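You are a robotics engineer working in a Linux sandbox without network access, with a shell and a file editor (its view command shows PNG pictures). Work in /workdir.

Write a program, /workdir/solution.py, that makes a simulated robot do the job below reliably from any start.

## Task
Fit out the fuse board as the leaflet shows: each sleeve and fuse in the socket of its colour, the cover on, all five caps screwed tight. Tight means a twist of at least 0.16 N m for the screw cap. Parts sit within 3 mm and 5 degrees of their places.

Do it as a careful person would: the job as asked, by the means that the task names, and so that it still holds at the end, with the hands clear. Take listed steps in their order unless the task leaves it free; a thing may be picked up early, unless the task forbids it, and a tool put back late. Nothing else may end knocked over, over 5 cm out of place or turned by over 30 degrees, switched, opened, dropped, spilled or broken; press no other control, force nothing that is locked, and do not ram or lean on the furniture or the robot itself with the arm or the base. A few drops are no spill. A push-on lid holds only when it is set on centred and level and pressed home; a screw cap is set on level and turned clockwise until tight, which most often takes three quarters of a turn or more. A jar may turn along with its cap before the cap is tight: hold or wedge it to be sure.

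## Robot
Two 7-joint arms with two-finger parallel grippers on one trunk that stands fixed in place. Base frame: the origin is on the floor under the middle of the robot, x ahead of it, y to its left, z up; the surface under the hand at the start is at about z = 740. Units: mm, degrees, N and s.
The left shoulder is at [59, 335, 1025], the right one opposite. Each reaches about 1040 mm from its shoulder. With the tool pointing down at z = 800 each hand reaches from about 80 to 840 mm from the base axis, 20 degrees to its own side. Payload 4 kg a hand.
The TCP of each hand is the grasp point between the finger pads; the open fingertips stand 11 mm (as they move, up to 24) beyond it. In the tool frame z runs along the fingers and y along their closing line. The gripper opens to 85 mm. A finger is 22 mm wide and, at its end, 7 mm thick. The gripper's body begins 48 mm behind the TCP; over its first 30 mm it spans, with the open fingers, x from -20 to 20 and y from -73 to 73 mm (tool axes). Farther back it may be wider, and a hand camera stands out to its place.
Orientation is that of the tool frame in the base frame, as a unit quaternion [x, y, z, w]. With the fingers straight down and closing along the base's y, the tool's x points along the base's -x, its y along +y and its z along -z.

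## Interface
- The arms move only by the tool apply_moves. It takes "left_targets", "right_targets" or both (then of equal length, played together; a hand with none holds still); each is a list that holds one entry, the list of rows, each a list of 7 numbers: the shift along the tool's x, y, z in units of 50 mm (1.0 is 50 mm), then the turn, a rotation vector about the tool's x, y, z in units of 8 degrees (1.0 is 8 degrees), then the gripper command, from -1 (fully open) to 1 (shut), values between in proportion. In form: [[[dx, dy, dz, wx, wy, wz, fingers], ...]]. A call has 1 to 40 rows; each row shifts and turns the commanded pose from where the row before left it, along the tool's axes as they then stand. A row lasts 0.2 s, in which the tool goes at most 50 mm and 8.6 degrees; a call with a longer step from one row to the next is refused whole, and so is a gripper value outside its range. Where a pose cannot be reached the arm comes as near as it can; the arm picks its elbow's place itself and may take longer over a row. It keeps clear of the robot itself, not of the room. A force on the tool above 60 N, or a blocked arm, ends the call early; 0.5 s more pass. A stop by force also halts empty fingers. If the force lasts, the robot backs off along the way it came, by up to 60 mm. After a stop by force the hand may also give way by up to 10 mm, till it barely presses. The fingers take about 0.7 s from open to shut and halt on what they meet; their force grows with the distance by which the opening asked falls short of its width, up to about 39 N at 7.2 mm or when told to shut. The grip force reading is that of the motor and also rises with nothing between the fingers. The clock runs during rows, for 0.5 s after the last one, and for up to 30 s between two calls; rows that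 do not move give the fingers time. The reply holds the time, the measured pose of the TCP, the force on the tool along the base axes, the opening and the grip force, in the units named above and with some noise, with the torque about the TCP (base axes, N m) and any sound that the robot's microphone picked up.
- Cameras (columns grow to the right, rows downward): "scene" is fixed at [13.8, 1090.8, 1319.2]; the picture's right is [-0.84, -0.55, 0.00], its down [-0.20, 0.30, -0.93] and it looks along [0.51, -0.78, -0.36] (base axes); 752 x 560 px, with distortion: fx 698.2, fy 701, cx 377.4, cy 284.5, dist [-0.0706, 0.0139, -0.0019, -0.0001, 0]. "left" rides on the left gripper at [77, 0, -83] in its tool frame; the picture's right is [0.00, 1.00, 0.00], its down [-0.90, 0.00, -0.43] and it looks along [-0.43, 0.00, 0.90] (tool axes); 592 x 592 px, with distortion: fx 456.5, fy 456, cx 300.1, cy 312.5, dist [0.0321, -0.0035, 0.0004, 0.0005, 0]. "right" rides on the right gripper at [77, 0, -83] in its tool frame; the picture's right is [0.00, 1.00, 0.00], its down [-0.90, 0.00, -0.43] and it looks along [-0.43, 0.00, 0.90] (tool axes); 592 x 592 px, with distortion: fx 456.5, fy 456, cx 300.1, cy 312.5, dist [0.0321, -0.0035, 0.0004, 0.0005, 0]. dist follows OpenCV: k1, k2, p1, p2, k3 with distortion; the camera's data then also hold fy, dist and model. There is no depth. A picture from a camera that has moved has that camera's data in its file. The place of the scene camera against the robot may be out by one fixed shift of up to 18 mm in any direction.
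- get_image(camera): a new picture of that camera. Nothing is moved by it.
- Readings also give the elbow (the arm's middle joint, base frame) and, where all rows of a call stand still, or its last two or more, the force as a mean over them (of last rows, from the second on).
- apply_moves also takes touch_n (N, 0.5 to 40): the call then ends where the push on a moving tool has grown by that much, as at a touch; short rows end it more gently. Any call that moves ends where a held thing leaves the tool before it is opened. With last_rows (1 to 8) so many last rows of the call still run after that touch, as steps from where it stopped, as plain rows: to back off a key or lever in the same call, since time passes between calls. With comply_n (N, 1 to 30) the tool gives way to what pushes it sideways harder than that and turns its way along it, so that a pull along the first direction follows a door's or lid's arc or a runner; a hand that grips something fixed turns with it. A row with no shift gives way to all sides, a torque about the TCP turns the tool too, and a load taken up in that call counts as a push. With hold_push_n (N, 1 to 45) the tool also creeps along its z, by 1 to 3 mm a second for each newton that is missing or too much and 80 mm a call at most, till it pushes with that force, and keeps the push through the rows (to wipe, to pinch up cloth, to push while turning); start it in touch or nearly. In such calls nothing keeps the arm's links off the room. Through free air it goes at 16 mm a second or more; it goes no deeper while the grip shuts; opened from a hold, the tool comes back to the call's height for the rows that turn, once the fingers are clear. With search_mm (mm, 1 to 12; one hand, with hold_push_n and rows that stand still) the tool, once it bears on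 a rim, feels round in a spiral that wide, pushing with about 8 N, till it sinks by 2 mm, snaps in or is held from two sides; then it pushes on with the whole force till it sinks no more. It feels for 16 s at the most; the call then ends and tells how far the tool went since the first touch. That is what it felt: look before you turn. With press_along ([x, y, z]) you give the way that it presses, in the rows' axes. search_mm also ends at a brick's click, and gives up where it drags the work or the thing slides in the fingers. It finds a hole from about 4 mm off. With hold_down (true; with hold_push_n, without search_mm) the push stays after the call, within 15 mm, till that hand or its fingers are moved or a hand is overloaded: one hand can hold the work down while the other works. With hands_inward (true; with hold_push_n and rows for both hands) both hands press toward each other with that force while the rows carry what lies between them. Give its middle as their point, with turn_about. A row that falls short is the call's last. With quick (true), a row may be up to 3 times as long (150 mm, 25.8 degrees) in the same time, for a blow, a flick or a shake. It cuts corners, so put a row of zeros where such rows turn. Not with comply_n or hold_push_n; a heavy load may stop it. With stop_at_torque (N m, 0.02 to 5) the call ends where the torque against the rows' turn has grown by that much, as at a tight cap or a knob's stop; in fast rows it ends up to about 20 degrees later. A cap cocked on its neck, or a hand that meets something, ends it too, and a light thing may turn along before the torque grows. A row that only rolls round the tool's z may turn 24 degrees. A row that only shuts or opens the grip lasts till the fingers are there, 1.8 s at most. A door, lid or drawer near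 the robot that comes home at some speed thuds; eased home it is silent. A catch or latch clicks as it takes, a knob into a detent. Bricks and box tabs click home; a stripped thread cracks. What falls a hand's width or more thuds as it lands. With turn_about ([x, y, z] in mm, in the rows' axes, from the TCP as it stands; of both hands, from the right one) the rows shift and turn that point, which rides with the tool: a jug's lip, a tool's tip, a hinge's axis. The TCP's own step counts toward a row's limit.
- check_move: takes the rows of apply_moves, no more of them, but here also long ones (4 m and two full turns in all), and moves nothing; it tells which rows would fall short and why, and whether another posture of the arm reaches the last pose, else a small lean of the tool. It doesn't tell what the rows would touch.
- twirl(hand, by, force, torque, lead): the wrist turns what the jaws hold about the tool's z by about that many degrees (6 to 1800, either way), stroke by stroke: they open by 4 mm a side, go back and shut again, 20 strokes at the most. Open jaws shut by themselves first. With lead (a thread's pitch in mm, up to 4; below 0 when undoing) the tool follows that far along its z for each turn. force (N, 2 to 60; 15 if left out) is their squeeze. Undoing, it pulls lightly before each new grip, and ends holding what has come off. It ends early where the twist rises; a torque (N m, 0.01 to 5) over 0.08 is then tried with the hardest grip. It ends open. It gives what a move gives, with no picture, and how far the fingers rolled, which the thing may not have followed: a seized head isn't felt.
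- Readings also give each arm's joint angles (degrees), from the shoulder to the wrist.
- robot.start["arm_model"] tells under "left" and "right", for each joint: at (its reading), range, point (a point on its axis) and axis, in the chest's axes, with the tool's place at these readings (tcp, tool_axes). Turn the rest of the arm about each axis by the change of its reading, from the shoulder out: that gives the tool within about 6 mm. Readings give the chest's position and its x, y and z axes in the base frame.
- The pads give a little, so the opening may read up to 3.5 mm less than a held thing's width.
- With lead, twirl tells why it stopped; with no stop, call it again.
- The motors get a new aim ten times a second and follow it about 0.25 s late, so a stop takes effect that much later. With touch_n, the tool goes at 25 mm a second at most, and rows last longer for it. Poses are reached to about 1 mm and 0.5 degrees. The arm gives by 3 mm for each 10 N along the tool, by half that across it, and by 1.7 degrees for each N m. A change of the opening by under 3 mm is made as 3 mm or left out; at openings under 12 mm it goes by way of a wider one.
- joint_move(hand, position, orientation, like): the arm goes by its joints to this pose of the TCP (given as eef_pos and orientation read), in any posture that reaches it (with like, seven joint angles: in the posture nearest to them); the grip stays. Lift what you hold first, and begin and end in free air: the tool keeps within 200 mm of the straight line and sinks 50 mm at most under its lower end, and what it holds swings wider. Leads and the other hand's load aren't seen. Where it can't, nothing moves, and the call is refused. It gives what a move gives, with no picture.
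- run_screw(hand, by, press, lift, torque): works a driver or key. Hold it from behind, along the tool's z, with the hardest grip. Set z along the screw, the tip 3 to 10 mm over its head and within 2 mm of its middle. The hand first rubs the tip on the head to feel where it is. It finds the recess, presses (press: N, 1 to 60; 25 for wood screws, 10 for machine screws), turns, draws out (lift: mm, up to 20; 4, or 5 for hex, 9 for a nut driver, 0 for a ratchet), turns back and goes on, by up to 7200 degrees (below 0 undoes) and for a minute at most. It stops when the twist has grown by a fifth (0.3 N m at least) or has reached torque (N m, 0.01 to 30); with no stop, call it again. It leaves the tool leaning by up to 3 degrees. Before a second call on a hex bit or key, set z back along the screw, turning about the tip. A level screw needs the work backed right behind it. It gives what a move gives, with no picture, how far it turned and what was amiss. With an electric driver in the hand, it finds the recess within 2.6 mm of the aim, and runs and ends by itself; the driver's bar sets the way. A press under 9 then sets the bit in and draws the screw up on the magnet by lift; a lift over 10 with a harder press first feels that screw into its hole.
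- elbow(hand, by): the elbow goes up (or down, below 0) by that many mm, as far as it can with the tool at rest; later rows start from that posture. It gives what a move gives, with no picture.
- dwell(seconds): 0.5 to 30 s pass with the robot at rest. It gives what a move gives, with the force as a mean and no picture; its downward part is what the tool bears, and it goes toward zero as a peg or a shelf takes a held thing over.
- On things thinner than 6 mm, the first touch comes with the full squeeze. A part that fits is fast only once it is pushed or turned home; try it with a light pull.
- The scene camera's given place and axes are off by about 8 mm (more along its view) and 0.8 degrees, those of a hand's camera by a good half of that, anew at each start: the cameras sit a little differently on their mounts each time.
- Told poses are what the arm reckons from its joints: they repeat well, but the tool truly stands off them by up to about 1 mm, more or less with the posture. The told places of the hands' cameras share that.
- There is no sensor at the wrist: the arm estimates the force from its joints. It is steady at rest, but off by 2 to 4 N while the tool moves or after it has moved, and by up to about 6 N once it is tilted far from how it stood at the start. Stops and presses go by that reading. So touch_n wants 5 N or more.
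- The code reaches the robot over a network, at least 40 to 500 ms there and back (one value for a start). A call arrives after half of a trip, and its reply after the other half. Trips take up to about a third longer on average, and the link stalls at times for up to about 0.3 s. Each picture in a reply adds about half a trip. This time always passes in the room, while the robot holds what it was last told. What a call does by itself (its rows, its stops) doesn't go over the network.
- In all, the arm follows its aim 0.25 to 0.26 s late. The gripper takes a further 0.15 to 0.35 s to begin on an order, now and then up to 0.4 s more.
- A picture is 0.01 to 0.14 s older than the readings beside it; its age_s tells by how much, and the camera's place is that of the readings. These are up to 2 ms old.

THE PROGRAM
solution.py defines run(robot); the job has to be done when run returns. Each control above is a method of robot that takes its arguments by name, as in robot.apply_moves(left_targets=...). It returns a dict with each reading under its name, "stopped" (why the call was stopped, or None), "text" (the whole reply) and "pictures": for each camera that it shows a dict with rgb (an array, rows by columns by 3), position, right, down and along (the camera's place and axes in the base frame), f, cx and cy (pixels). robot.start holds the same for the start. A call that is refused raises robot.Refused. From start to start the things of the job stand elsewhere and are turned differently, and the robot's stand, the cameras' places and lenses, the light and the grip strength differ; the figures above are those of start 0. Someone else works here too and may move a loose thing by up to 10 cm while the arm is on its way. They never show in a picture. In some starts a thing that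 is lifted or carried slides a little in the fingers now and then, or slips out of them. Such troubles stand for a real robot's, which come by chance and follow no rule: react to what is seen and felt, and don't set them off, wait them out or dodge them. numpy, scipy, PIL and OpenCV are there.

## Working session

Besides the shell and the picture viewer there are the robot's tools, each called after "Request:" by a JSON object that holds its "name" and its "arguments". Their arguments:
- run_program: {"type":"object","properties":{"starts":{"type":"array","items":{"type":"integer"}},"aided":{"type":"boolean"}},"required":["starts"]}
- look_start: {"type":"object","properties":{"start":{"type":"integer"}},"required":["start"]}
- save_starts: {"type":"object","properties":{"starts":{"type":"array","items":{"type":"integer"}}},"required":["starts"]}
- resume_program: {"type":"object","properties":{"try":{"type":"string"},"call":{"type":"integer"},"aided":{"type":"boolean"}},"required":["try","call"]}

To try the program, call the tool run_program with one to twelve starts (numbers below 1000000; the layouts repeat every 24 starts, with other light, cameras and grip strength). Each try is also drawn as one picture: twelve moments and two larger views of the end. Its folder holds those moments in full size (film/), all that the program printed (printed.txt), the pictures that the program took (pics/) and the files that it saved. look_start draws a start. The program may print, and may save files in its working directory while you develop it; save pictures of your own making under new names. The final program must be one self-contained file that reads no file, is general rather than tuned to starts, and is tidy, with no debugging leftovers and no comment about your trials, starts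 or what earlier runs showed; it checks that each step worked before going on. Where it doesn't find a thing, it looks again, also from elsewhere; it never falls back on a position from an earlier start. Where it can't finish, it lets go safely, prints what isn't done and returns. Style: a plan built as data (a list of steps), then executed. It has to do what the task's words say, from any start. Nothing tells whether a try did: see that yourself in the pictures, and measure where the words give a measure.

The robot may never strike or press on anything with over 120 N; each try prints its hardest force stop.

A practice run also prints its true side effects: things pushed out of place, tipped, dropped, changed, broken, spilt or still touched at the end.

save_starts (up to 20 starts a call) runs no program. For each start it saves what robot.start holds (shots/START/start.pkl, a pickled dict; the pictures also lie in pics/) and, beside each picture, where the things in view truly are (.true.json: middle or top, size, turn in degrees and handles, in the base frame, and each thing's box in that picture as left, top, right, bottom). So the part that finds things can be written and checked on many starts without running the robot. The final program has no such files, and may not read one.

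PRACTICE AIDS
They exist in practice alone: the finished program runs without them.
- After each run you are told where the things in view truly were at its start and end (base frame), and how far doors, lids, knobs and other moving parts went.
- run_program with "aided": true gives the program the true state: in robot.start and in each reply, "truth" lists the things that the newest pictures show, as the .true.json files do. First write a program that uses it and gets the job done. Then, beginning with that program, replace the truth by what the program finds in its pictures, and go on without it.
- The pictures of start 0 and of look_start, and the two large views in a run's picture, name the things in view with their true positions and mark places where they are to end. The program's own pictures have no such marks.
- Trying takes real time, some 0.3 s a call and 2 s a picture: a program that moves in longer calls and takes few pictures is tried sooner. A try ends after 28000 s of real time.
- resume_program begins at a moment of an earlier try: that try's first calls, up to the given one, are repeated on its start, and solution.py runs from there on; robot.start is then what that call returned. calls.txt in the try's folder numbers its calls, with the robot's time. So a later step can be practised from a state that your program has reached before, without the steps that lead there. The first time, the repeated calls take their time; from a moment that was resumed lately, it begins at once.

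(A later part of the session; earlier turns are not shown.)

```bash
cd /workdir; cat src/g_plan.py; cat exp/log.py; cat dev/lib.py dev/build.py
```

```text
# -------------------------------------------------------------------- choosing the grips

HOVER = 62.0        # how far above its grip a hand stops to look
YAWS = np.arange(0.0, 360.0, 15.0)
TILTS = (0.0, 12.0, -12.0, 25.0, -25.0, 37.0, -35.0, 50.0, 60.0)


@dataclass
class Place:
    """Where a part is to be put, and how far above that it may be let go."""
    pos: np.ndarray
    axis: np.ndarray
    short: float = 2.0
    fixed: bool = False         # a seat on the board, not a free place on the table
    either_way: bool = False


@dataclass
class Hold:
    """How a part sits in the tool frame, and the openings at which it is held and let go."""
    pos: np.ndarray
    axis: np.ndarray
    width: float
    opening: float

    def in_room(self, hand):
        return hand.pos + hand.rot @ self.pos, hand.rot @ self.axis

    def with_part_at(self, hand, pos, axis):
        """The hold as it is with the part in this pose; the fingers keep it in their middle."""
        return replace(self, pos=(pos - hand.pos) @ hand.rot * [1.0, 0.0, 1.0], axis=axis @ hand.rot)

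    def placings(self, place):
        """The tool poses that put the part at a place."""
        lean, upright = bearing([-self.axis[2], self.axis[0]]), place.axis[2] > 0.5
        if abs(self.axis[1]) > 0.7:
            tilts = () if upright else (0.0, 25.0)
        else:
            tilts = (lean,) if upright else (wrap(lean - 90.0), wrap(lean + 90.0))
        for tilt in (tilt for tilt in tilts if -48.0 < tilt < 82.0):
            yaw = bearing(place.axis) - bearing(Pose(place.pos, 0.0, tilt).rot @ self.axis)
            for yaw in YAWS if upright else (yaw, yaw + 180.0)[:1 + place.either_way]:
                pose = Pose(place.pos + UP * place.short, yaw, tilt)
                yield pose.moved(-pose.rot @ self.pos)


@dataclass
class Move:
    """One hand takes a part at the pick pose and puts it at a place."""
    hand: Hand
    pick: Pose
    hold: Hold
    place: Place


class Planner:
    """Finds the next move that brings one part toward its seat, among the things as they stand now."""

    def __init__(self, world, hands, part, clearance=1.5):
        self.hands, self.part, self.terrain = hands, part, world.terrain(but=part)
        self.clearance = clearance      # wanted under the fingers; below 0 they may come to rest on something

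    def cost(self, hand, pose, hold=None):
        """How unwelcome a pose is for reach and room, with a hold or wide open; infinite if it cannot be taken."""
        strain = max(hand.arm.strain(pose), hand.arm.strain(pose.moved(UP * HOVER)))
        if strain > 1.0:
            return np.inf
        fingers = finger_points(hold.width, hold.opening) if hold else finger_points(OPEN)
        room = self.terrain.headroom(pose.carries(fingers)) - self.clearance
        if room[0] < 0.0:
            return np.inf
        body = self.terrain.headroom(pose.carries(BODY))[1:] - 6.0
        tight = 0.8 * (room[1] < 0.0) + 0.25 * (room[2] < 0.0) + 0.8 * (body[1] < 8.0)
        return np.inf if body[0] < 0.0 else 2.0 * strain ** 2 + tight + (pose.tilt / 60.0) ** 2

    def grips(self, pos, axis):
        """All ways to take the part in this pose: how much each is disliked, the tool's pose and the hold."""
        shape, handling = self.part.shape, HANDLING[self.part.kind]
        flank = pos + np.linspace(*handling.flank, 31)[:, None] * axis
        level = abs(axis[2]) < 0.7
        for yaw, tilt in itertools.product(bearing(axis) + YAWS[::6] if level else YAWS, TILTS):
            rot = Pose(pos, yaw, tilt).rot
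            by_ends = abs(rot[:, 1] @ axis) > 0.7
            width = shape.length if by_ends else 2 * shape.radius
            choices = (0.0,) if by_ends else handling.levels, handling.depths, (6.5, 3.5)
            for ranks in itertools.product(*(range(len(choice)) for choice in choices)) if width < 70.0 else ():
                along, depth, gap = (choice[rank] for choice, rank in zip(choices, ranks))
                pose = Pose(pos + along * axis - rot[:, 2] * (fingertip(width) - depth), yaw, tilt)
                x, _, z = ((flank - pose.pos) @ rot).T
                if np.max(fingertip(width) - z, where=np.abs(x) < PAD - 1.0, initial=0.0) > 3.9:
                    hold = Hold((pos - pose.pos) @ rot, axis @ rot, width, width + 2 * gap)
                    yield 0.35 * sum(ranks) + by_ends, pose, hold

    def picks(self, pos, axis):
        rated = [(dislike + self.detour(hand, pose) + self.cost(hand, pose, hold), hand, pose, hold)
                 for dislike, pose, hold in self.grips(pos, axis) for hand in self.hands]
        return sorted((pick for pick in rated if pick[0] < np.inf), key=lambda pick: pick[0])

    @staticmethod
    def detour(hand, pose):
        return 0.0 if hand.is_at(pose.moved(UP * HOVER), 14.0) else 0.5

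    def placings(self, hand, hold, place):
        rated = [(self.cost(hand, pose, hold), pose) for pose in hold.placings(place)]
        return sorted((placing for placing in rated if placing[0] < np.inf), key=lambda placing: placing[0])

    def load(self, hold):
        return self.part.shape.bodies(hold.pos, hold.axis, np.array([0.0, 0.0, -1.0]))

    def carry(self, hand, joints, start, hold, place):
        """The best pose to which the arm can really bring the held part for this place, or None."""
        def with_turn(placing):
            return placing[0] + min(abs(wrap(placing[1].yaw - start.yaw)) / 30.0, 0.3)

        for _, pose in sorted(self.placings(hand, hold, place), key=with_turn)[:5]:
            if hand.arm.route(joints, start, pose, self.terrain, hold.width, self.load(hold)):
                return pose
        return None

    def move(self, picks, place):
        """The best of these picks from which the part can be brought to a place, or None."""
        costs, options = {}, []
        for cost, hand, pose, hold in picks:
            key = hand, hold.opening, *np.round(hold.pos), *np.round(hold.axis, 1)
            if key not in costs:
                costs[key] = min((cost for cost, _ in self.placings(hand, hold, place)), default=np.inf)
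            if costs[key] < np.inf:
                options.append((cost + costs[key], hand, pose, hold))
        tried = set()
        for _, hand, pose, hold in sorted(options, key=lambda option: option[0]):
            if (hand, pose.yaw, pose.tilt) not in tried and len(tried) < 8:
                tried.add((hand, pose.yaw, pose.tilt))
                joints = hand.joints_at(pose, self.terrain, hold.opening)
                if joints is not None and self.carry(hand, joints, pose, hold, place):
                    return Move(hand, pose, hold, place)
        return None

    def stages(self):
        """Free places at which the part can be put down to be taken afresh, the handiest first."""
        shape = self.part.shape
        spots = box(np.arange(330.0, 640.0, 20.0), np.arange(-420.0, 421.0, 20.0), [TABLE])
        free = ndimage.distance_transform_edt(self.terrain.maps[0, ::4, ::4] <= TABLE) * 4.0
        room = free[tuple(((spots[:, :2] - AREA[0]) / 4.0).astype(int).T)] - shape.reach
        spots, room, chosen = spots[room > 15.0], room[room > 15.0], []
        for middle in (0.0, -180.0, 180.0) if len(spots) else ():
            chosen.append(spots[np.argmin(norm(spots - [470.0, middle, TABLE]) - 3.0 * np.minimum(room, 55.0))])
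        rests = sorted(shape.rests[:2], key=lambda rest: len(rest[1]))
        return [Place(spot + UP * height, axis) for height, axes in rests for spot in chosen
                for axis in axes[::max(len(axes) // 6, 1)]]

    def move_aside(self):
        """A move that takes the part to a free place some way off, or None."""
        picks = self.picks(self.part.pos, self.part.axis)
        moves = (self.move(picks, stage) for stage in self.stages() if norm(stage.pos - self.part.pos) > 100.0)
        return next(filter(None, moves), None)

    def next_move(self, seat):
        """The first move of the shortest way to the seat, which has up to two stops on the table; or None."""
        picks = self.picks(self.part.pos, self.part.axis)
        move = self.move(picks, seat)
        if move or not picks:
            return move
        reached = []
        for stage in self.stages():
            move = self.move(picks, stage)
            if move:
                reached.append((move, self.picks(stage.pos, stage.axis)))
                if self.move(reached[-1][1], seat):
                    return move
        for stage in self.stages() if reached else ():
            if self.move(self.picks(stage.pos, stage.axis), seat):
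                for move, onward in reached:
                    if self.move(onward, stage):
                        return move
        return None


# development logging only: wraps the job's methods and writes log.txt
import time as _time, traceback as _tb, resource as _res
_L=open('log.txt','w',buffering=1); _R={}
NAMES={'green':'six','red':'ten','grey':'sixteen','blue':'twenty','yellow':'twenty-five'}
def log(*a): print('%4d %5.0f'%(_R.get('n',0),_R.get('t',0)),*a,file=_L)
class _Proxy:
    def __init__(s,r):
        s._r=r; s.start=_R['now']=r.start; s.Refused=r.Refused
        if RESUME: s.start=dict(pickle.load(open('/workdir/data/10/start.pkl','rb')),pictures={x:{'position':np.zeros(3)} for x in ('left','right')})
    def __getattr__(s,n):
        f=getattr(s._r,n)
        def g(**k):
            try: r=f(**k)
            except s.Refused as e: log('  STOP refused',n,str(e)[:150],_R.get('q')); raise
            _R['q']={x:r.get(x+'_joint angles') for x in ('left','right')} if 'left_joint angles' in r else _R.get('q')
            _R['n']=_R.get('n',0)+1; _R['t']=r.get('time',_R.get('t',0))
            if n=='get_image' and 'truth' in r: _R['truth']=things(r)
            if r.get('stopped') and n!='twirl' and not ('touch_n' in k and 'as much as was asked' in r['stopped']): log('  STOP',n,r['stopped'][:170])
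            for key in r:
                if 'sound' in key and r[key]: log('  SOUND',str(r[key])[:100])
            if 'search_mm' in k: log('  SEARCH',[l[:200] for l in r['text'].split('\n') if not l.startswith(('left_','right_','chest','time'))])
            if n=='twirl': log('  twirl',[l[:200] for l in r['text'].split('\n') if not l.startswith(('left_','right_','chest','time'))],r[k['hand']+'_eef_pos'])
            return r
        return g
def _truth(part,pos):
    n={'cap':'screw cap','cover':'fuse cover','fuse':NAMES.get(part.colour,'')+' amp fuse','sleeve':'%s gauge sleeve'%part.colour}.get(part.kind)
    T=[t for t in _R.get('truth',[]) if t['name']==n]
    if not T or pos is None: return ''
    t=min(T,key=lambda t:norm(A(*t['centre'])-pos)); return 'err %s tilt %s'%(pos-A(*t['centre']),t['tilt'])
def _wrap(cls,name,after,before=None):
    f=getattr(cls,name)
    def g(s,*a,**k):
        b=before(s,*a) if before else None
        r=f(s,*a,**k); after(s,r,b,*a); return r
    setattr(cls,name,g)
def _nm(t): return '%s %s'%(t.colour or '',t.kind)
def _obs(s,r,b,views):
    for t,p in zip(s.things,b):
        if p is None and t.pos is not None and any(x is not None for x in b): log('  found',_nm(t),t.pos,t.axis)
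        if p is not None and t.pos is None: log('  LOST',_nm(t),p)
        if p is not None and t.pos is not None and norm(p-t.pos)>4: log('  MOVED',_nm(t),p,t.pos)
    if len(views)>1: log('survey; lost:',[_nm(t) for t in s.lost()])
_wrap(World,'observe',_obs,lambda s,v:[t.pos for t in s.things])
_wrap(Job,'take',lambda s,r,b,m:log('take',_nm(s.part),m.hand.side[0],s.part.pos,'yaw %.0f tilt %.0f open %.0f w %.1f'%(m.pick.yaw,m.pick.tilt,m.hold.opening,m.hand.width),'hold',s.held[1].pos,'lag',m.pick.pos-m.hand.pos,b),lambda s,m:_truth(s.part,s.part.pos))
_wrap(Job,'look_at_held',lambda s,r,b:log('  held','SLID' if r else '','d',s.held[1].pos-b.pos,'ang %.1f'%angle_between(s.held[1].axis,b.axis),'same' if s.held[1] is b else '','was',_truth(s.part,b.in_room(s.held[0])[0])),lambda s:s.held[1])
_wrap(Job,'lower',lambda s,r,b,p,pl:log('  lower','ok' if r else 'FAILED','yaw %.0f tilt %.0f'%(p.yaw,p.tilt),'at',p.pos,'off',s.held[0].pos-p.pos,'touch' if s.held[0].reply['stopped'] else '','' if pl.fixed else 'STAGE %s'%pl.axis))
_wrap(World,'offset_from',lambda s,r,b,place,part,v:log('  height',None if r is None else round(r[2],1),'' if r is None or norm(r[:2])<2 else 'MOVED %s'%r,_truth(part,place.pos)))
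_wrap(Job,'let_go',lambda s,r,b:log('let_go'))
_look=Hand.look
def _look2(s):
    v=_look(s); _R['view']=v; return v
Hand.look=_look2
def _dump(tag,job_or_world,part,**k):
    v=_R['view']; h=v.hand; W=getattr(job_or_world,'world',job_or_world)
    d={a:getattr(v,a) for a in 'told_pos told_rot focal centre lens fingers size'.split()}
    d.update(png=cv2.imencode('.png',v.raw)[1],mount=h.mount,bias=h.bias,gains=h.gains,pos=h.pos,rot=h.rot,width=h.width,side=h.side,kind=part.kind,colour=part.colour,index=W.things.index(part),
             truth=_R.get('truth'),board=(W.board.x,W.board.y,W.board.yaw),things=[(t.pos,t.axis,t.fitted) for t in W.things],**k)
    pickle.dump(d,open('%s%04d.pkl'%(tag,_R['n']),'wb'))
_lah=Job.look_at_held
def _lah2(s):
    hand,hold=s.held; r=_lah(s)
    _dump('held',s,s.part,hold=(hold.pos,hold.axis,hold.width,hold.opening))
    if TRUST and r and _R.get('truth'):
        e=_truth(s.part,hold.in_room(hand)[0])
        if e and norm(np.array(e[e.index('[')+1:e.index(']')].split(),float))<2.5:
            log('  FALSE SLIDE ignored'); s.held=hand,hold; return False
    return r
Job.look_at_held=_lah2
_wrap(World,'offset_from',lambda s,r,b,place,part,v:_dump('seat',s,part,place=(place.pos,place.axis),result=r))
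TRUST=False
RESUME=None
_play=Hand.play
def _play2(s,poses,**k):
    r=None
    try:
        r=_play(s,poses,**k); return r
    finally:
        if not r and not k and not s.is_at(poses[-1],4.): log('  OFF',s.side,len(poses),s.pos-poses[-1].pos,turn_vector(s.rot@poses[-1].rot.T),'q',s.joints)
Hand.play=_play2
_HK='opening mount bias gains camera_at aim home_joints'.split()
def _state(s,*a):
    W=s.world
    pickle.dump(dict(hands=[{k:getattr(h,k) for k in _HK} for h in s.hands],board=(W.board.x,W.board.y,W.board.yaw),top=W.top,things=[(t.pos,t.axis,t.fitted) for t in W.things],step=('seat',)+a[:2]),open('state%04d.pkl'%_R['n'],'wb'))
_wrap(Job,'choose',lambda *a:None,_state)
def _resume(s):
    class V:
        def plan_view(s,g,t): return np.ones(g.shape[:2])
    d=_R['state']; s.world=W=World(Board(*d['board']),[V()]); W.top=d['top']
    for t,(p,a,f) in zip(W.things,d['things']): t.pos,t.axis,t.fitted=p,a,f
    if 'part' in d: s.part=W.things[d['part']]
    for h,x in zip(s.hands,d['hands']): h.__dict__.update(x); h.take(_R['now'])
_co=Job.carry_out
def _co2(s,*a):
    try: return _co(s,*a)
    except Exception: log('Traceback',_tb.format_exc()); raise
Job.carry_out=_co2
_run=run
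def run(robot):
    import builtins; _p=builtins.print
    globals()['print']=lambda *a,**k:(_p(*a,**k) if k else (_p(*a),log('>>>',*a)))
    t=_time.time()
    if RESUME:
        _R['state']=d=pickle.load(open(RESUME,'rb')); _R['n']=int(RESUME[-8:-4]); Job.begin=_resume; del PLAN[:PLAN.index(d['step'])]
    try: _run(_Proxy(robot))
    finally: log('cpu %.0f real %.0f mem %d'%(_time.process_time(),_time.time()-t,_res.getrusage(0).ru_maxrss//1024))
import glob,pickle,time,sys,types,os
for f in sorted(glob.glob('/workdir/src/*.py')): exec(compile(open(f).read(),f,'exec'))
np.set_printoptions(precision=2,suppress=True,linewidth=200)
def A(*v): return np.array(v,float)
class FakeRobot:
    def __init__(s,start): s.start=dict({'pictures':{x:{'position':start[x+'_eef_pos']+Rotation.from_quat(start[x+'_orientation']).apply([77,0,-83])} for x in ('left','right')}},**start)
def mkview(r,hands):
    h=hands[r['side']=='right']; h.pos,h.rot,h.width=r['pos']+h.bias,r['rot'],r['width']; v=View(r['pic'],h); v.truth=r.get('truth'); return v
def dataset(d):
    st=pickle.load(open(d+'/start.pkl','rb')); hands=[Hand(FakeRobot(st),s) for s in ('left','right')]
    recs=pickle.load(open(d+'/survey.pkl','rb'))
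    return hands,[mkview(r,hands) for r in recs]
def dots(im,v,P,col=(255,0,255),s=1):
    for u in v.project(np.reshape(P,(-1,3))): 
        if np.abs(u).max()<5000: cv2.circle(im,(int((u[0]+.5)*s*16-8),int((u[1]+.5)*s*16-8)),16,col,-1,cv2.LINE_AA,4)
def sheet(ims,cols,name='view/m.jpg'):
    ims=list(ims)
    while len(ims)%cols: ims.append(ims[0]*0)
    cv2.imwrite(name,np.vstack([np.hstack(ims[i:i+cols]) for i in range(0,len(ims),cols)])[...,::-1],[1,90])
def world_of(s):
    """calibrated hands, views, board, truth for layout s (cached calibration)"""
    hands,views=dataset(f'data/{s}'); c=f'data/cal{s}.pkl'
    if os.path.exists(c):
        b,e=pickle.load(open(c,'rb')); b=Board(*b)
        for h,x in zip(hands,e): h.mount,h.bias,h.gains=x; h.take(h.reply)
        for v in views: v.develop()
    else:
        b=calibrate(hands,views,find_board(views[:12])); pickle.dump(((b.x,b.y,b.yaw),[(h.mount,h.bias,h.gains) for h in hands]),open(c,'wb'))
    tr={}
    for v in views:
        for t in v.truth or []: tr[(t['name'],tuple(t['centre']))]=t
    return hands,views,b,list(tr.values())
def found_world(s):
    """World of layout s from a cached detection (no views kept)"""
    c=f'data/world{s}.pkl'; st=pickle.load(open(f'data/{s}/start.pkl','rb'))
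    if not os.path.exists(c):
        hands,views,b,tr=world_of(s); W=World(b,views[:12]); W.observe(views[:12])
        pickle.dump(((b.x,b.y,b.yaw),W.top,[(t.pos,t.axis) for t in W.things]),open(c,'wb'))
    b,top,P=pickle.load(open(c,'rb'))
    class V:
        def plan_view(s,g,t): return np.ones(g.shape[:2])
    W=World(Board(*b),[V()]); W.top=top
    for t,(p,a) in zip(W.things,P): t.pos,t.axis=p,a
    hands=[Hand(FakeRobot(st),x) for x in ('left','right')]
    for h in hands:
        q=np.array(ELBOW_UP,float); q[0]=0
        for k in range(200):
            pos,rot,J=h.arm.forward(q); g=np.append((h.arm.home.pos-pos)/1000,np.radians(turn_vector(h.arm.home.rot@rot.T))); q=q+0.2*np.degrees(np.linalg.pinv(J)@g)+0.05*(np.eye(7)-np.linalg.pinv(J)@J)@(np.array(ELBOW_UP)-q)*[0,0,1,0,1,0,0]
        h.joints=h.home_joints=q; h.pos,h.rot=h.aim=h.arm.home.pos,h.arm.home.rot
    return W,hands
NAMES={'green':'six','red':'ten','grey':'sixteen','blue':'twenty','yellow':'twenty-five'}
def load_dump(f):
    """view, hand, world, part, record of a held*/seat* dump"""
    d=pickle.load(open(f,'rb')); h=types.SimpleNamespace(**{k:d[k] for k in 'mount bias gains pos rot width side'.split()})
    v=View.__new__(View); v.hand=h; v.raw=cv2.imdecode(d['png'],1)
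    for a in 'told_pos told_rot focal centre lens fingers size'.split(): setattr(v,a,d[a])
    v.told_pos=v.told_pos+d.get('gap',0); v.develop()
    class V:
        def plan_view(s,g,t): return np.ones(g.shape[:2])
    W=World(Board(*d['board']),[V()])
    for t,(p,a,ft) in zip(W.things,d['things']): t.pos,t.axis,t.fitted=p,a,ft
    return v,h,W,W.things[d['index']],d
def true_of(d,pos):
    n={'cap':'screw cap','cover':'fuse cover','fuse':NAMES.get(d['colour'],'')+' amp fuse','sleeve':'%s gauge sleeve'%d['colour']}.get(d['kind'])
    T=[t for t in d['truth'] or [] if t['name']==n]
    return min(T,key=lambda t:norm(A(*t['centre'])-pos)) if T else None
def draw_shape(im,v,shape,pos,axis,col,s=1):
    p,_,sh=shape.edges(pos,axis,v.eye); dots(im,v,p[sh>0.12*sh.max()],col,s)
import sys,glob
# usage: build.py [exp file] [letters]   -> solution.py
exp=sys.argv[1] if len(sys.argv)>1 and sys.argv[1]!='-' else None
letters=sys.argv[2] if len(sys.argv)>2 else None
t=''.join(open(f).read() for f in sorted(glob.glob('/workdir/src/*.py')) if letters is None or f.split('/')[-1][0] in letters)
if exp: t+='\n'+open('/workdir/exp/common.py').read()+'\n'+open(exp).read()
import os
if os.environ.get('RESUME'): t=t.replace('RESUME=None','RESUME=%r'%os.path.abspath(os.environ['RESUME']))
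open('/workdir/solution.py','w').write(t.rstrip('\n')+'\n'); compile(t,'solution.py','exec'); print('built',t.count('\n'),'lines')
```

```bash
cd /workdir; cat src/h_job.py
```

```text
# ------------------------------------------------------------------------------- the job

LEAD = 3.6          # of the caps' thread
TORQUE = 0.35       # N m; tight is 0.16, and the rest is a margin
SCREWED = 9.0       # how far a cap goes down from being set on till it is tight
TRIES = 8           # for each step
SURVEY = ((520, 480), (720, 480), (720, 160), (520, 160), (320, 160), (320, 480))
SEATS = {"sleeve": (26.5, 7.6), "cover": (22.2, 2.0), "fuse": (46.0, 3.0), "cap": (61.0, 4.0)}
# For each kind: the height of its middle when seated, and how far above that it may be let go.

PLAN = ([("seat", "sleeve", colour) for colour in COLOURS]
        + [("seat", "cover", None)]
        + [("seat", "fuse", colour) for colour in COLOURS]
        + [(action, "cap", colour) for colour in COLOURS for action in ("seat", "tighten")])


class Job:
    """Carries out the steps of the plan, one hand at a time."""

    def __init__(self, robot):
        self.hands = [Hand(robot, side) for side in ("left", "right")]
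        self.world = None
        self.surveys = 0
        self.part = None        # the part that is being worked on
        self.held = None        # while it is between the fingers: the hand and the hold

    def terrain(self):
        return self.world.terrain(but=self.part if self.held else None) if self.world else Terrain([])

    def nearest(self, place):
        return min(self.hands, key=lambda hand: norm(place.pos - hand.arm.shoulder))

    def go(self, hand, pose):
        """Bring an empty hand to a pose, with the other one out of its way."""
        terrain = self.terrain()
        for other in self.hands:
            if other is not hand:
                other.park(terrain)
        hand.travel(pose, terrain)

    # ---- looking

    def survey(self):
        """Pictures of the whole table from above, from other places each time."""
        shift, views = ((0, 0), (-30, 70), (25, -60))[self.surveys % 3], []
        self.surveys += 1
        for hand, (x, y) in itertools.product(self.hands, np.add(SURVEY, shift)):
            hand.opening = OPEN
            self.go(hand, Pose(np.array([x, y * np.sign(hand.arm.shoulder[1]), 1040.0]), 0.0, 25.0))
            views.append(hand.look())
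        return views

    def board_views(self, board):
        """Close pictures of the board from three sides, by each hand."""
        middle, views = board.at([-20.0, 0.0, 0.0]), []
        for hand, (roll, height) in itertools.product(self.hands, ((90.0, 150.0), (0.0, 110.0), (-90.0, 150.0))):
            out = hand.arm.outward(middle)
            beyond = max(norm((middle - hand.arm.shoulder)[:2]) - 670.0, 0.0)
            pos = middle - heading(out) * beyond + heading(out + roll) * abs(roll) / 3 + UP * height
            self.go(hand, Pose(pos, out + roll))
            views.append(hand.look())
        return views

    def begin(self):
        """Find the board, match the cameras to it and find the things around it."""
        for hand in self.hands:
            hand.reposture()
            hand.park(self.terrain())
        while self.world is None:
            try:
                views = self.survey()
                board = find_board(views)
                board = calibrate(self.hands, views + self.board_views(board), board)
                self.world = World(board, views)
                self.world.observe(views)
            except Trouble:
                if self.surveys >= 3:
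                    raise
        if self.world.lost():
            self.world.observe(self.survey())

    def look_around(self, hand):
        """Bring the things under a hand up to date, and the whole table if one of them is gone."""
        lost = self.world.lost()
        self.world.observe([hand.look()])
        if any(thing not in lost for thing in self.world.lost()):
            self.world.observe(self.survey())

    def look_at_held(self):
        """See how the part sits between the fingers. Gives whether it has slid."""
        hand, hold = self.held
        seen = hold.with_part_at(hand, *fit_held(self.part.shape, *hold.in_room(hand), hand.look(), hand.rot))
        slid = norm(seen.pos - hold.pos) > 1.8 or angle_between(seen.axis, hold.axis) > 4.5
        if slid:
            self.held = hand, seen
        return slid

    def inspect(self, place, hand):
        """Look at the part from aslant, if possible with this hand. Gives its offset from the place, or None.

        A part that lies level is looked at along its length and past an end, since its middle tells too little.
        """
        def cost(option):
            looker, pose = option
            return planner.cost(looker, pose) + abs(looker.arm.roll(pose)) / 300.0 + 2.0 * (looker is not hand)

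        shape, planner = self.part.shape, Planner(self.world, self.hands, self.part)
        over = place.pos + UP * (60.0 + (shape.solids[0] @ shape.frame(place.axis))[:, 2].max())
        if place.axis[2] > 0.5:
            sights = [(over, yaw) for yaw in YAWS]
        else:
            sights = [(over + (shape.reach + 40.0) * out, bearing(-out) + aside)
                      for out in (place.axis, -place.axis) for aside in (-20.0, 0.0, 20.0)]
        poses = [Pose(sight + 90.0 * heading(yaw), yaw) for sight, yaw in sights]
        for looker, pose in sorted(itertools.product(self.hands, poses), key=cost):
            if cost((looker, pose)) < np.inf and looker.joints_at(pose, self.terrain(), OPEN) is not None:
                looker.opening = OPEN
                self.go(looker, pose)
                return self.world.offset_from(place, self.part, looker.look())
        raise Trouble(f"no hand can look at the {self.part.kind}")

    # ---- moving a part

    def seat_of(self, kind, colour):
        board, (height, short) = self.world.board, SEATS[kind]
        if kind == "cover":
            return Place(board.at(UP * height), heading(board.yaw + 90.0), short, fixed=True, either_way=True)
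        return Place(board.socket(colour, height), UP, short, fixed=True)

    def choose(self, kind, colour, seat):
        """Decide which part to take and how. If none can be taken, it is one that stands in the way."""
        wanted = [thing for thing in self.world.things if thing.suits(kind, colour) and not thing.fitted]
        if all(part.pos is None for part in wanted):
            self.world.observe(self.survey())
        wanted = sorted((part for part in wanted if part.pos is not None),
                        key=lambda part: (part is not self.part, -part.pos[1]))
        for self.part in wanted:
            move = Planner(self.world, self.hands, self.part).next_move(seat)
            if move:
                return move
        loose = [thing for thing in self.world.things
                 if thing.kind in HANDLING and thing.pos is not None and not thing.fitted]
        for part in wanted:
            for self.part in sorted(loose, key=lambda thing: norm(thing.pos - part.pos))[1:4]:
                move = Planner(self.world, self.hands, self.part).move_aside()
                if move and norm(self.part.pos - part.pos) < part.shape.reach + 120.0:
                    return move
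        raise Trouble(f"the {kind} cannot be reached" if wanted else f"the {kind} is nowhere to be seen")

    def take(self, move):
        """Come down around the part and shut the fingers on it."""
        hand, hold = move.hand, move.hold
        hand.opening = hold.opening
        hand.move(move.pick.moved(UP * HOVER))
        if hand.feel(move.pick, force=9.0, step=5.0):
            raise Trouble(f"the fingers met something on their way to the {self.part.kind}")
        hand.settle(move.pick)
        hand.grip(hold.width - 9.0)
        if abs(hand.width - hold.width + 1.0) > 2.8:
            raise Trouble(f"the fingers did not get a proper hold of the {self.part.kind}")
        self.held = hand, hold.with_part_at(hand, self.part.pos, self.part.axis)

    def bring(self, places):
        """Hold the part over the first of these places that it can be put at, else over a free one.

        Gives that place and the pose of the hand there.
        """
        hand, planner = self.held[0], Planner(self.world, self.hands, self.part, clearance=-1.5)
        for looks in range(4):
            hold = self.held[1]
            options = ((place, planner.carry(hand, hand.joints, hand.pose, hold, place))
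                       for place in places + planner.stages())
            place, pose = next((option for option in options if option[1]), (None, None))
            if pose is None:
                raise Trouble(f"no place was found to put the {self.part.kind}")
            load = planner.load(hold)
            room = planner.terrain.headroom(pose.carries(load[0]), Terrain.LOOSE)[0]
            hand.travel(pose.moved(UP * (10.0 - room)), planner.terrain, load)
            if looks == 3 or not self.look_at_held():
                return place, pose

    def lower(self, pose, place):
        """Let the held part down till it bears. Gives whether it got as low as its place asks."""
        hand, near = self.held[0], pose.moved(UP * 16.0)
        if hand.feel(near, step=5.0):
            return False
        lag = hand.settle(near) * [1.0, 1.0, 0.0]
        touched = hand.feel(pose.moved(lag - UP * (place.short + 2.0)))
        if touched and hand.pos[2] > pose.pos[2] and place.fixed:
            hand.wriggle()
        return hand.pos[2] < pose.pos[2]

    def release(self):
        (hand, hold), self.held = self.held, None
        hand.grip(hold.opening)
        hand.move(hand.pose.moved(UP * HOVER))

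    def put(self, wished):
        """Put the held part at the place wished for, else on a free one. Gives where it went."""
        for places in (wished, wished, []):
            place, pose = self.bring(places)
            if self.lower(pose, place) or not place.fixed:
                self.part.pos, self.part.axis = place.pos, place.axis
                self.release()
                return place

    def let_go(self):
        """After a trouble: set down what is held, and lift the hands clear."""
        if self.held and self.held[0].width > self.held[1].width - 4.0:
            try:
                self.put([])
            except Trouble:
                if self.held:
                    hand, hold = self.held
                    hand.feel(hand.pose.moved(UP * (TABLE + 8.0 - hold.in_room(hand)[0][2])), step=4.0)
        if self.held:
            self.part.pos = None
            self.release()
        for hand in self.hands:
            if hand.pos[2] < TABLE + 130.0:
                hand.grip(max(hand.opening, hand.width + 7.0))
                hand.move(hand.pose.at_height(TABLE + 140.0))

    # ---- the steps

    def see_seated(self, seat, hand):
        """Note whether the part sits in its seat, rests somewhere on it or is not there."""
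        offset = self.inspect(seat, hand)
        self.part.fitted = offset is not None and norm(offset) < 3.4
        self.part.pos, self.part.axis = (None, None) if offset is None else (seat.pos + offset, seat.axis)

    def find_again(self, seat):
        """After a trouble: look for the part under the hand, then in its seat, then all over the table."""
        if self.part.pos is None:
            self.world.observe([min(self.hands, key=lambda hand: hand.pos[2]).look()])
        if seat and (self.part.pos is None or norm(self.part.pos - seat.pos) < 1.0):
            self.see_seated(seat, self.nearest(seat))
        if self.part.pos is None:
            self.world.observe(self.survey())

    def seat(self, kind, colour):
        """Get a part into its seat and see that it sits there."""
        seat, sighted = self.seat_of(kind, colour), None
        if self.part and not self.part.fitted:
            self.find_again(seat if self.part.suits(kind, colour) else None)
            if self.part.fitted:
                return
        for _ in range(20):
            move = self.choose(kind, colour, seat)
            hand, hover = move.hand, move.pick.moved(UP * HOVER)
            if sighted is not self.part or not hand.is_at(hover, 14.0):
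                hand.opening = move.hold.opening
                self.go(hand, hover)
                self.look_around(hand)
                sighted = self.part
                continue
            sighted = None
            self.take(move)
            if self.put([move.place]) is seat:
                self.see_seated(seat, hand)
                if self.part.fitted:
                    return
                raise Trouble(f"the {kind} does not sit in its place")
        raise Trouble(f"the {kind} did not get into its place")

    def turn_cap(self, hand, by):
        """Take the cap from above and turn it. Gives whether the twist rose to TORQUE."""
        cap, opening = self.part, 2 * CAP.radius + 12.0
        pose = Pose(cap.pos + UP * CAP.length / 2, hand.arm.outward(cap.pos))
        hand.opening = opening
        self.go(hand, pose.moved(UP * HOVER))
        if hand.feel(pose, force=9.0, step=5.0):
            raise Trouble("the fingers met something on their way to the cap")
        hand.settle(pose)
        stopped = hand.twirl(by, TORQUE)
        hand.grip(opening)
        hand.move(hand.pose.moved(UP * HOVER))
        return "torque" in (stopped or "")

    def tighten(self, kind, colour):
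        """Screw the cap that was just set on down till it is tight, and see that it is down."""
        if not self.part.fitted:
            self.seat(kind, colour)
        cap, tight = self.part, Place(self.seat_of(kind, colour).pos - UP * SCREWED, UP)
        hand = self.nearest(tight)
        for _ in range(3):
            stiff = self.turn_cap(hand, 1080.0)
            offset = self.inspect(tight, hand)
            if offset is None:
                cap.fitted, cap.pos = False, None
                raise Trouble("the cap is no longer on its socket")
            cap.pos = tight.pos + UP * offset[2]
            if stiff and offset[2] < 3.5:
                return
            if stiff:
                self.turn_cap(hand, -360.0)
                raise Trouble("the cap jammed before it was down")
        raise Trouble("the cap did not come tight")

    def carry_out(self, action, kind, colour):
        """Do one step of the plan, trying again after each trouble."""
        for tried in range(1, TRIES + 1):
            try:
                if tried > 1:
                    self.let_go()
                return getattr(self, action)(kind, colour)
            except Trouble as trouble:
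                if tried == TRIES:
                    raise
                print(f"Trying again: {trouble}.")

    def finish(self):
        self.let_go()
        for hand in sorted(self.hands, key=lambda hand: hand.is_at(hand.arm.home, 10.0)):
            hand.park(self.terrain())


def run(robot):
    job, steps = Job(robot), list(PLAN)
    try:
        job.begin()
        while steps:
            job.carry_out(*steps[0])
            del steps[0]
    except Exception as trouble:        # whatever it is, the hands have to let go safely
        print(f"Stopped: {trouble}.")
    try:
        job.finish()
    except Trouble as trouble:
        print(f"The hands are not clear: {trouble}.")
    left = ", ".join(" ".join(filter(None, (action, colour, kind))) for action, kind, colour in steps)
    print(f"Not done: {left}." if steps else "The fuse board is fitted out.")
```

```bash
cd /workdir; ls runs | tail -20; ls runs/030_start97 | head -50; cat runs/030_start97/log.txt | cut -c1-220; ls runs/030_start97/pics | tail -70 | tr '\n' ' '; cat exp/common.py
```

```text
025_start17
025_start18
025_start19
026_start10
027_start10
028_start10
029_start0
029_start14
029_start20
029_start21
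029_start22
029_start23
029_start4
030_start101
030_start102
030_start103
030_start104
030_start97
030_start98
030_start99
calls.txt
film
film.png
held0053.pkl
held0070.pkl
held0087.pkl
held0104.pkl
held0121.pkl
held0177.pkl
held0193.pkl
held0208.pkl
held0262.pkl
held0277.pkl
log.txt
pics
printed.txt
seat0061.pkl
seat0078.pkl
seat0095.pkl
seat0112.pkl
seat0129.pkl
seat0142.pkl
solution.py
state0043.pkl
state0046.pkl
state0061.pkl
state0063.pkl
state0078.pkl
state0080.pkl
state0095.pkl
state0097.pkl
state0112.pkl
state0114.pkl
state0129.pkl
state0131.pkl
state0167.pkl
state0170.pkl
state0183.pkl
state0185.pkl
state0199.pkl
state0201.pkl
state0214.pkl
state0216.pkl
state0251.pkl
state0255.pkl
state0268.pkl
state0270.pkl
state0283.pkl
state0285.pkl
  43   111 survey; lost: []
  51   146 take green sleeve l [547.1 597.7 749.5] yaw 0 tilt 0 open 34 w 21.7 hold [-0.6 -0.  27.7] lag [-0.5  0.5 -0. ] err [0.1 0.7 0.5] tilt 0
  53   151   held  d [0. 0. 0.] ang 0.0 same was err [ 0.6  0.6 -0.3] tilt 0
  57   159   lower ok yaw 0 tilt 0 at [598.5 190.6 801.8] off [-0.5  0.2 -1.8] touch 
  61   167   height 1.0  err [1.  0.6 0.5] tilt 0
  68   182 take red sleeve l [559.  454.5 749.5] yaw 0 tilt 0 open 34 w 21.3 hold [ 0.3 -0.  27.6] lag [0.3 0.5 0.1] err [1.  0.5 0.5] tilt 0
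  70   186   held  d [0. 0. 0.] ang 0.0 same was err [0.8 0.5 0.2] tilt 1
  74   194   lower ok yaw 0 tilt 0 at [597.7 130.6 801.7] off [-0.3  0.4 -1.5] touch 
  78   203   height 0.0  err [ 1.  -0.4  0.5] tilt 0
  85   220 take grey sleeve l [606.8 293.9 749.5] yaw 15 tilt 0 open 34 w 22.0 hold [-0.6  0.  28. ] lag [-0.5 -0.3 -0.3] err [0.8 0.9 0.5] tilt 0
  87   223   held  d [0. 0. 0.] ang 0.0 same was err [ 0.   0.1 -0.6] tilt 1
  91   232   lower ok yaw 15 tilt 0 at [598.5  70.7 802.1] off [ 0.1  0.  -1.8] touch 
  95   241   height 0.0  err [0.  0.6 0.5] tilt 0
 102   259 take blue sleeve l [460.7 385.1 749.5] yaw 0 tilt 0 open 34 w 21.7 hold [ 0.5  0.  27.5] lag [ 0.5 -0.2  0.2] err [0.7 0.1 0.5] tilt 0
 104   263   held  d [0. 0. 0.] ang 0.0 same was err [ 0.9  0.6 -0.2] tilt 0
 108   272   lower ok yaw 0 tilt -0 at [597.5  10.6 801.6] off [-0.3  0.5 -1.4] touch 
 112   280   height 0.0  err [1.  0.6 0.5] tilt 0
 119   297 take yellow sleeve l [636.1 461.  749.5] yaw 0 tilt 0 open 34 w 20.7 hold [-0.1 -0.  27.9] lag [-0.2  0.4 -0.2] err [0.1 1.  0.5] tilt 0
 121   302   held  d [0. 0. 0.] ang 0.0 same was err [ 0.1  1.1 -0.8] tilt 1
 125   310   lower ok yaw 0 tilt -0 at [598.3 -49.4 802. ] off [-0.3  0.3 -1.7] touch 
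 129   320   height -0.5  err [ 0.  -0.4  0.5] tilt 0
 136   334 take  cover l [689.9  51.  752. ] yaw 270 tilt 12 open 67 w 54.0 hold [30.1 -0.  22.3] lag [ 0.2 -0.7  0.4] err [-0.1  1.   0. ] tilt 0
 137   336   STOP apply_moves stopped in row 5 (left hand): the held thing left the tool; the commanded pose is now the measured one
 137   336 >>> Trying again: the left arm did not get there: stopped in row 5 (left hand): the held thing left the tool; the commanded pose is now the measured one.
 139   339 let_go
 142   343   height None  err [-74.   12.6   4.2] tilt 8
 167   392   found  cover [674.2  57.5 752. ] [-0.1  1.   0. ]
 167   392 survey; lost: []
 175   417 take  cap l [785.2 -13.8 757. ] yaw 343 tilt 37 open 63 w 50.4 hold [ 0.1  0.  10.9] lag [ 0.6 -0.2 -0.7] err [0.2 0.2 0. ] tilt 90
 177   421   held  d [0. 0. 0.] ang 0.0 same was err [-0.3  0.5  0.1] tilt 91
 181   430   lower ok yaw -90 tilt 0 at [430.    0.1 769.9] off [-0.3 -0.1 -1.9] touch STAGE [1. 0. 0.]
 190   449 take  cap l [ 628.  -178.9  757. ] yaw -165 tilt -25 open 47 w 34.4 hold [-7.2  0.  15.7] lag [ 0.  -0.1 -0.1] err [-0.   1.1  0. ] tilt 90
 193   459   held  d [0. 0. 0.] ang 0.0 same was err [0.4 0.3 0.6] tilt 0
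 197   468   lower ok yaw 30 tilt 65 at [420.3  94.4 780.2] off [-0.9  0.4 -1.5] touch STAGE [0. 0. 1.]
 201   478   MOVED  cap [430.   0. 757.] [428.9 -12.4 757. ]
 206   491 take  cap l [428.3 100.2 765. ] yaw 0 tilt 0 open 47 w 34.4 hold [-0.2  0.  20.7] lag [-0.2 -0.1 -0.5] err [0.3 0.2 0. ] tilt 0
 208   495   held  d [0. 0. 0.] ang 0.0 same was err [0.4 1.  0.5] tilt 0
 212   504   lower ok yaw 0 tilt 0 at [ 430.2 -100.   787.7] off [-0.  -0.6 -1.7] touch STAGE [0. 0. 1.]
 221   521 take  cap l [429.4 -12.3 757. ] yaw 0 tilt -25 open 47 w 33.2 hold [-7.6  0.  15.1] lag [-0.1 -0.4  0.7] err [ 0.4 -0.3  0. ] tilt 90
 222   523   STOP apply_moves stopped in row 5 (left hand): the held thing left the tool; the commanded pose is now the measured one
 222   523 >>> Trying again: the left arm did not get there: stopped in row 5 (left hand): the held thing left the tool; the commanded pose is now the measured one.
 224   526 let_go
 251   576 survey; lost: [' cap']
 260   606 take  cap r [ 823.9 -161.5  757. ] yaw 354 tilt 50 open 47 w 34.4 hold [ 4.9 -0.  18. ] lag [-0.4  0.2  0. ] err [-0.1 -0.5  0. ] tilt 90
 262   611   held  d [0. 0. 0.] ang 0.0 same was err [-0.   0.2  0.9] tilt 0
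 266   620   lower ok yaw 315 tilt -40 at [435.5  -5.5 783.9] off [-0.4 -0.2 -1.3] touch STAGE [0. 0. 1.]
 275   642 take  cap r [430.   0. 765.] yaw 0 tilt 0 open 47 w 33.6 hold [ 0.3  0.  20.2] lag [ 0.2 -0.1  0. ] err [1. 1. 0.] tilt 0
 277   646   held  d [0. 0. 0.] ang 0.0 same was err [ 1.4 -0.2  0.3] tilt 0
 281   655   lower ok yaw 0 tilt -0 at [ 469.8 -300.   787.2] off [ 0.   0.4 -1.8] touch STAGE [0. 0. 1.]
 283   658 >>> Trying again: the cover cannot be reached.
 285   668 let_go
 285   668 >>> Trying again: the cover cannot be reached.
 285   668 let_go
 285   668 >>> Trying again: the cover cannot be reached.
 285   668 let_go
 285   668 >>> Trying again: the cover cannot be reached.
 285   668 let_go
 285   668 >>> Trying again: the cover cannot be reached.
 285   668 let_go
 285   668 Traceback Traceback (most recent call last):
  File "solution.py", line 1737, in _co2
    try: return _co(s,*a)
                ~~~^^^^^^
  File "solution.py", line 1608, in carry_out
    return getattr(self, action)(kind, colour)
           ~~~~~~~~~~~~~~~~~~~~~^^^^^^^^^^^^^^
  File "solution.py", line 1551, in seat
    move = self.choose(kind, colour, seat)
  File "solution.py", line 1677, in g
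    r=f(s,*a,**k); after(s,r,b,*a); return r
  File "solution.py", line 1450, in choose
    raise Trouble(f"the {kind} cannot be reached" if wanted else f"the {kind} is nowhere to be seen")
<run_path>.Trouble: the cover cannot be reached

 285   668 >>> Stopped: the cover cannot be reached.
 285   668 let_go
 287   703 >>> Not done: seat cover, seat green fuse, seat red fuse, seat grey fuse, seat blue fuse, seat yellow fuse, seat green cap, tighten green cap, seat red cap, tighten red cap, seat grey cap, tighten grey cap, se
 287   703 cpu 93 real 432 mem 291
178_left.json 178_left.png 180_left.json 180_left.png 182_left.json 182_left.png 184_left.json 184_left.png 186_left.json 186_left.png 190_right.json 190_right.png 192_right.json 192_right.png 194_right.json 194_right.png 196_right.json 196_right.png 199_right.json 199_right.png 201_right.json 201_right.png 204_left.json 204_left.png 212_left.json 212_left.png 221_left.json 221_left.png 230_left.json 230_left.png 238_left.json 238_left.png 246_left.json 246_left.png 255_left.json 255_left.png 264_left.json 264_left.png 266_left.json 266_left.png 268_left.json 268_left.png 271_left.json 271_left.png 273_left.json 273_left.png 275_left.json 275_left.png 277_left.json 277_left.png 281_right.json 281_right.png 283_right.json 283_right.png 285_right.json 285_right.png 288_right.json 288_right.png 290_right.json 290_right.png 292_right.json 292_right.png 296_right.json 296_right.png 304_right.json 304_right.png 312_right.json 312_right.png 320_right.json 320_right.png import pickle
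np.set_printoptions(precision=1,suppress=True,linewidth=200)
def A(*v): return np.array(v,float)
def things(r):
    t=r['truth']
    return t['things'] if isinstance(t,dict) and 'things' in t else t
def say(h,*a): print(*a,h.pos,'ang',A(h.pose.yaw,h.pose.tilt),'q',h.joints,'w',h.width,h.reply['stopped'] and h.reply['stopped'][:60])
```

```bash
cd /workdir; export OMP_NUM_THREADS=1 OPENBLAS_NUM_THREADS=1; ls runs/030_start97/pics/*.png | tr '\n' ' ' | sed 's#runs/030_start97/pics/##g'; echo; cat dev/mont.py; sed -n 136,146p runs/030_start97/calls.txt; cat runs/030_start97/pics/186_left.json
```

```text
000_left.png 000_right.png 000_scene.png 006_left.png 009_left.png 011_left.png 014_left.png 016_left.png 019_left.png 024_right.png 027_right.png 029_right.png 032_right.png 034_right.png 037_right.png 042_left.png 045_left.png 048_left.png 053_right.png 055_right.png 058_right.png 062_left.png 071_left.png 080_left.png 083_left.png 091_left.png 100_left.png 103_left.png 111_left.png 120_left.png 123_left.png 131_left.png 140_left.png 142_left.png 150_left.png 159_left.png 161_left.png 171_left.png 173_left.png 176_left.png 178_left.png 180_left.png 182_left.png 184_left.png 186_left.png 190_right.png 192_right.png 194_right.png 196_right.png 199_right.png 201_right.png 204_left.png 212_left.png 221_left.png 230_left.png 238_left.png 246_left.png 255_left.png 264_left.png 266_left.png 268_left.png 271_left.png 273_left.png 275_left.png 277_left.png 281_right.png 283_right.png 285_right.png 288_right.png 290_right.png 292_right.png 296_right.png 304_right.png 312_right.png 320_right.png 
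import sys,cv2,numpy as np
out=sys.argv[1]; cols=int(sys.argv[2]); sz=int(sys.argv[3]); fs=sys.argv[4:]
ims=[]
for f in fs:
    im=cv2.imread(f); h,w=im.shape[:2]; s=sz/max(h,w)
    im=cv2.resize(im,None,fx=s,fy=s,interpolation=cv2.INTER_AREA if s<1 else cv2.INTER_CUBIC)
    c=np.zeros((sz,sz,3),np.uint8); c[:im.shape[0],:im.shape[1]]=im[:sz,:sz]
    cv2.putText(c,f.split('/')[-1][:-4],(3,14),0,.5,(0,0,255),1); ims.append(c)
while len(ims)%cols: ims.append(ims[0]*0)
cv2.imwrite(out,np.vstack([np.hstack(ims[i:i+cols]) for i in range(0,len(ims),cols)]),[1,90])
136 334.2 s apply_moves
137 335.9 s apply_moves
138 337.7 s apply_moves
139 339.2 s apply_moves
140 339.5 s get_image
141 343.1 s apply_moves
142 343.3 s get_image
143 347.8 s apply_moves
144 348.1 s get_image
145 351.2 s apply_moves
146 351.4 s get_image
{"position": [322.7, 550.7, 1145.7], "right": [-0.0014, -1.0, 0.0001], "down": [-1.0, 0.0014, 0.0062], "along": [-0.0062, -0.0001, -1.0], "f": 456.5, "cx": 300.1, "cy": 312.5, "fy": 456.0, "dist": [0.0321, -0.0035, 0.0004, 0.0005, 0], "model": "radial", "age_s": 0.12}
```

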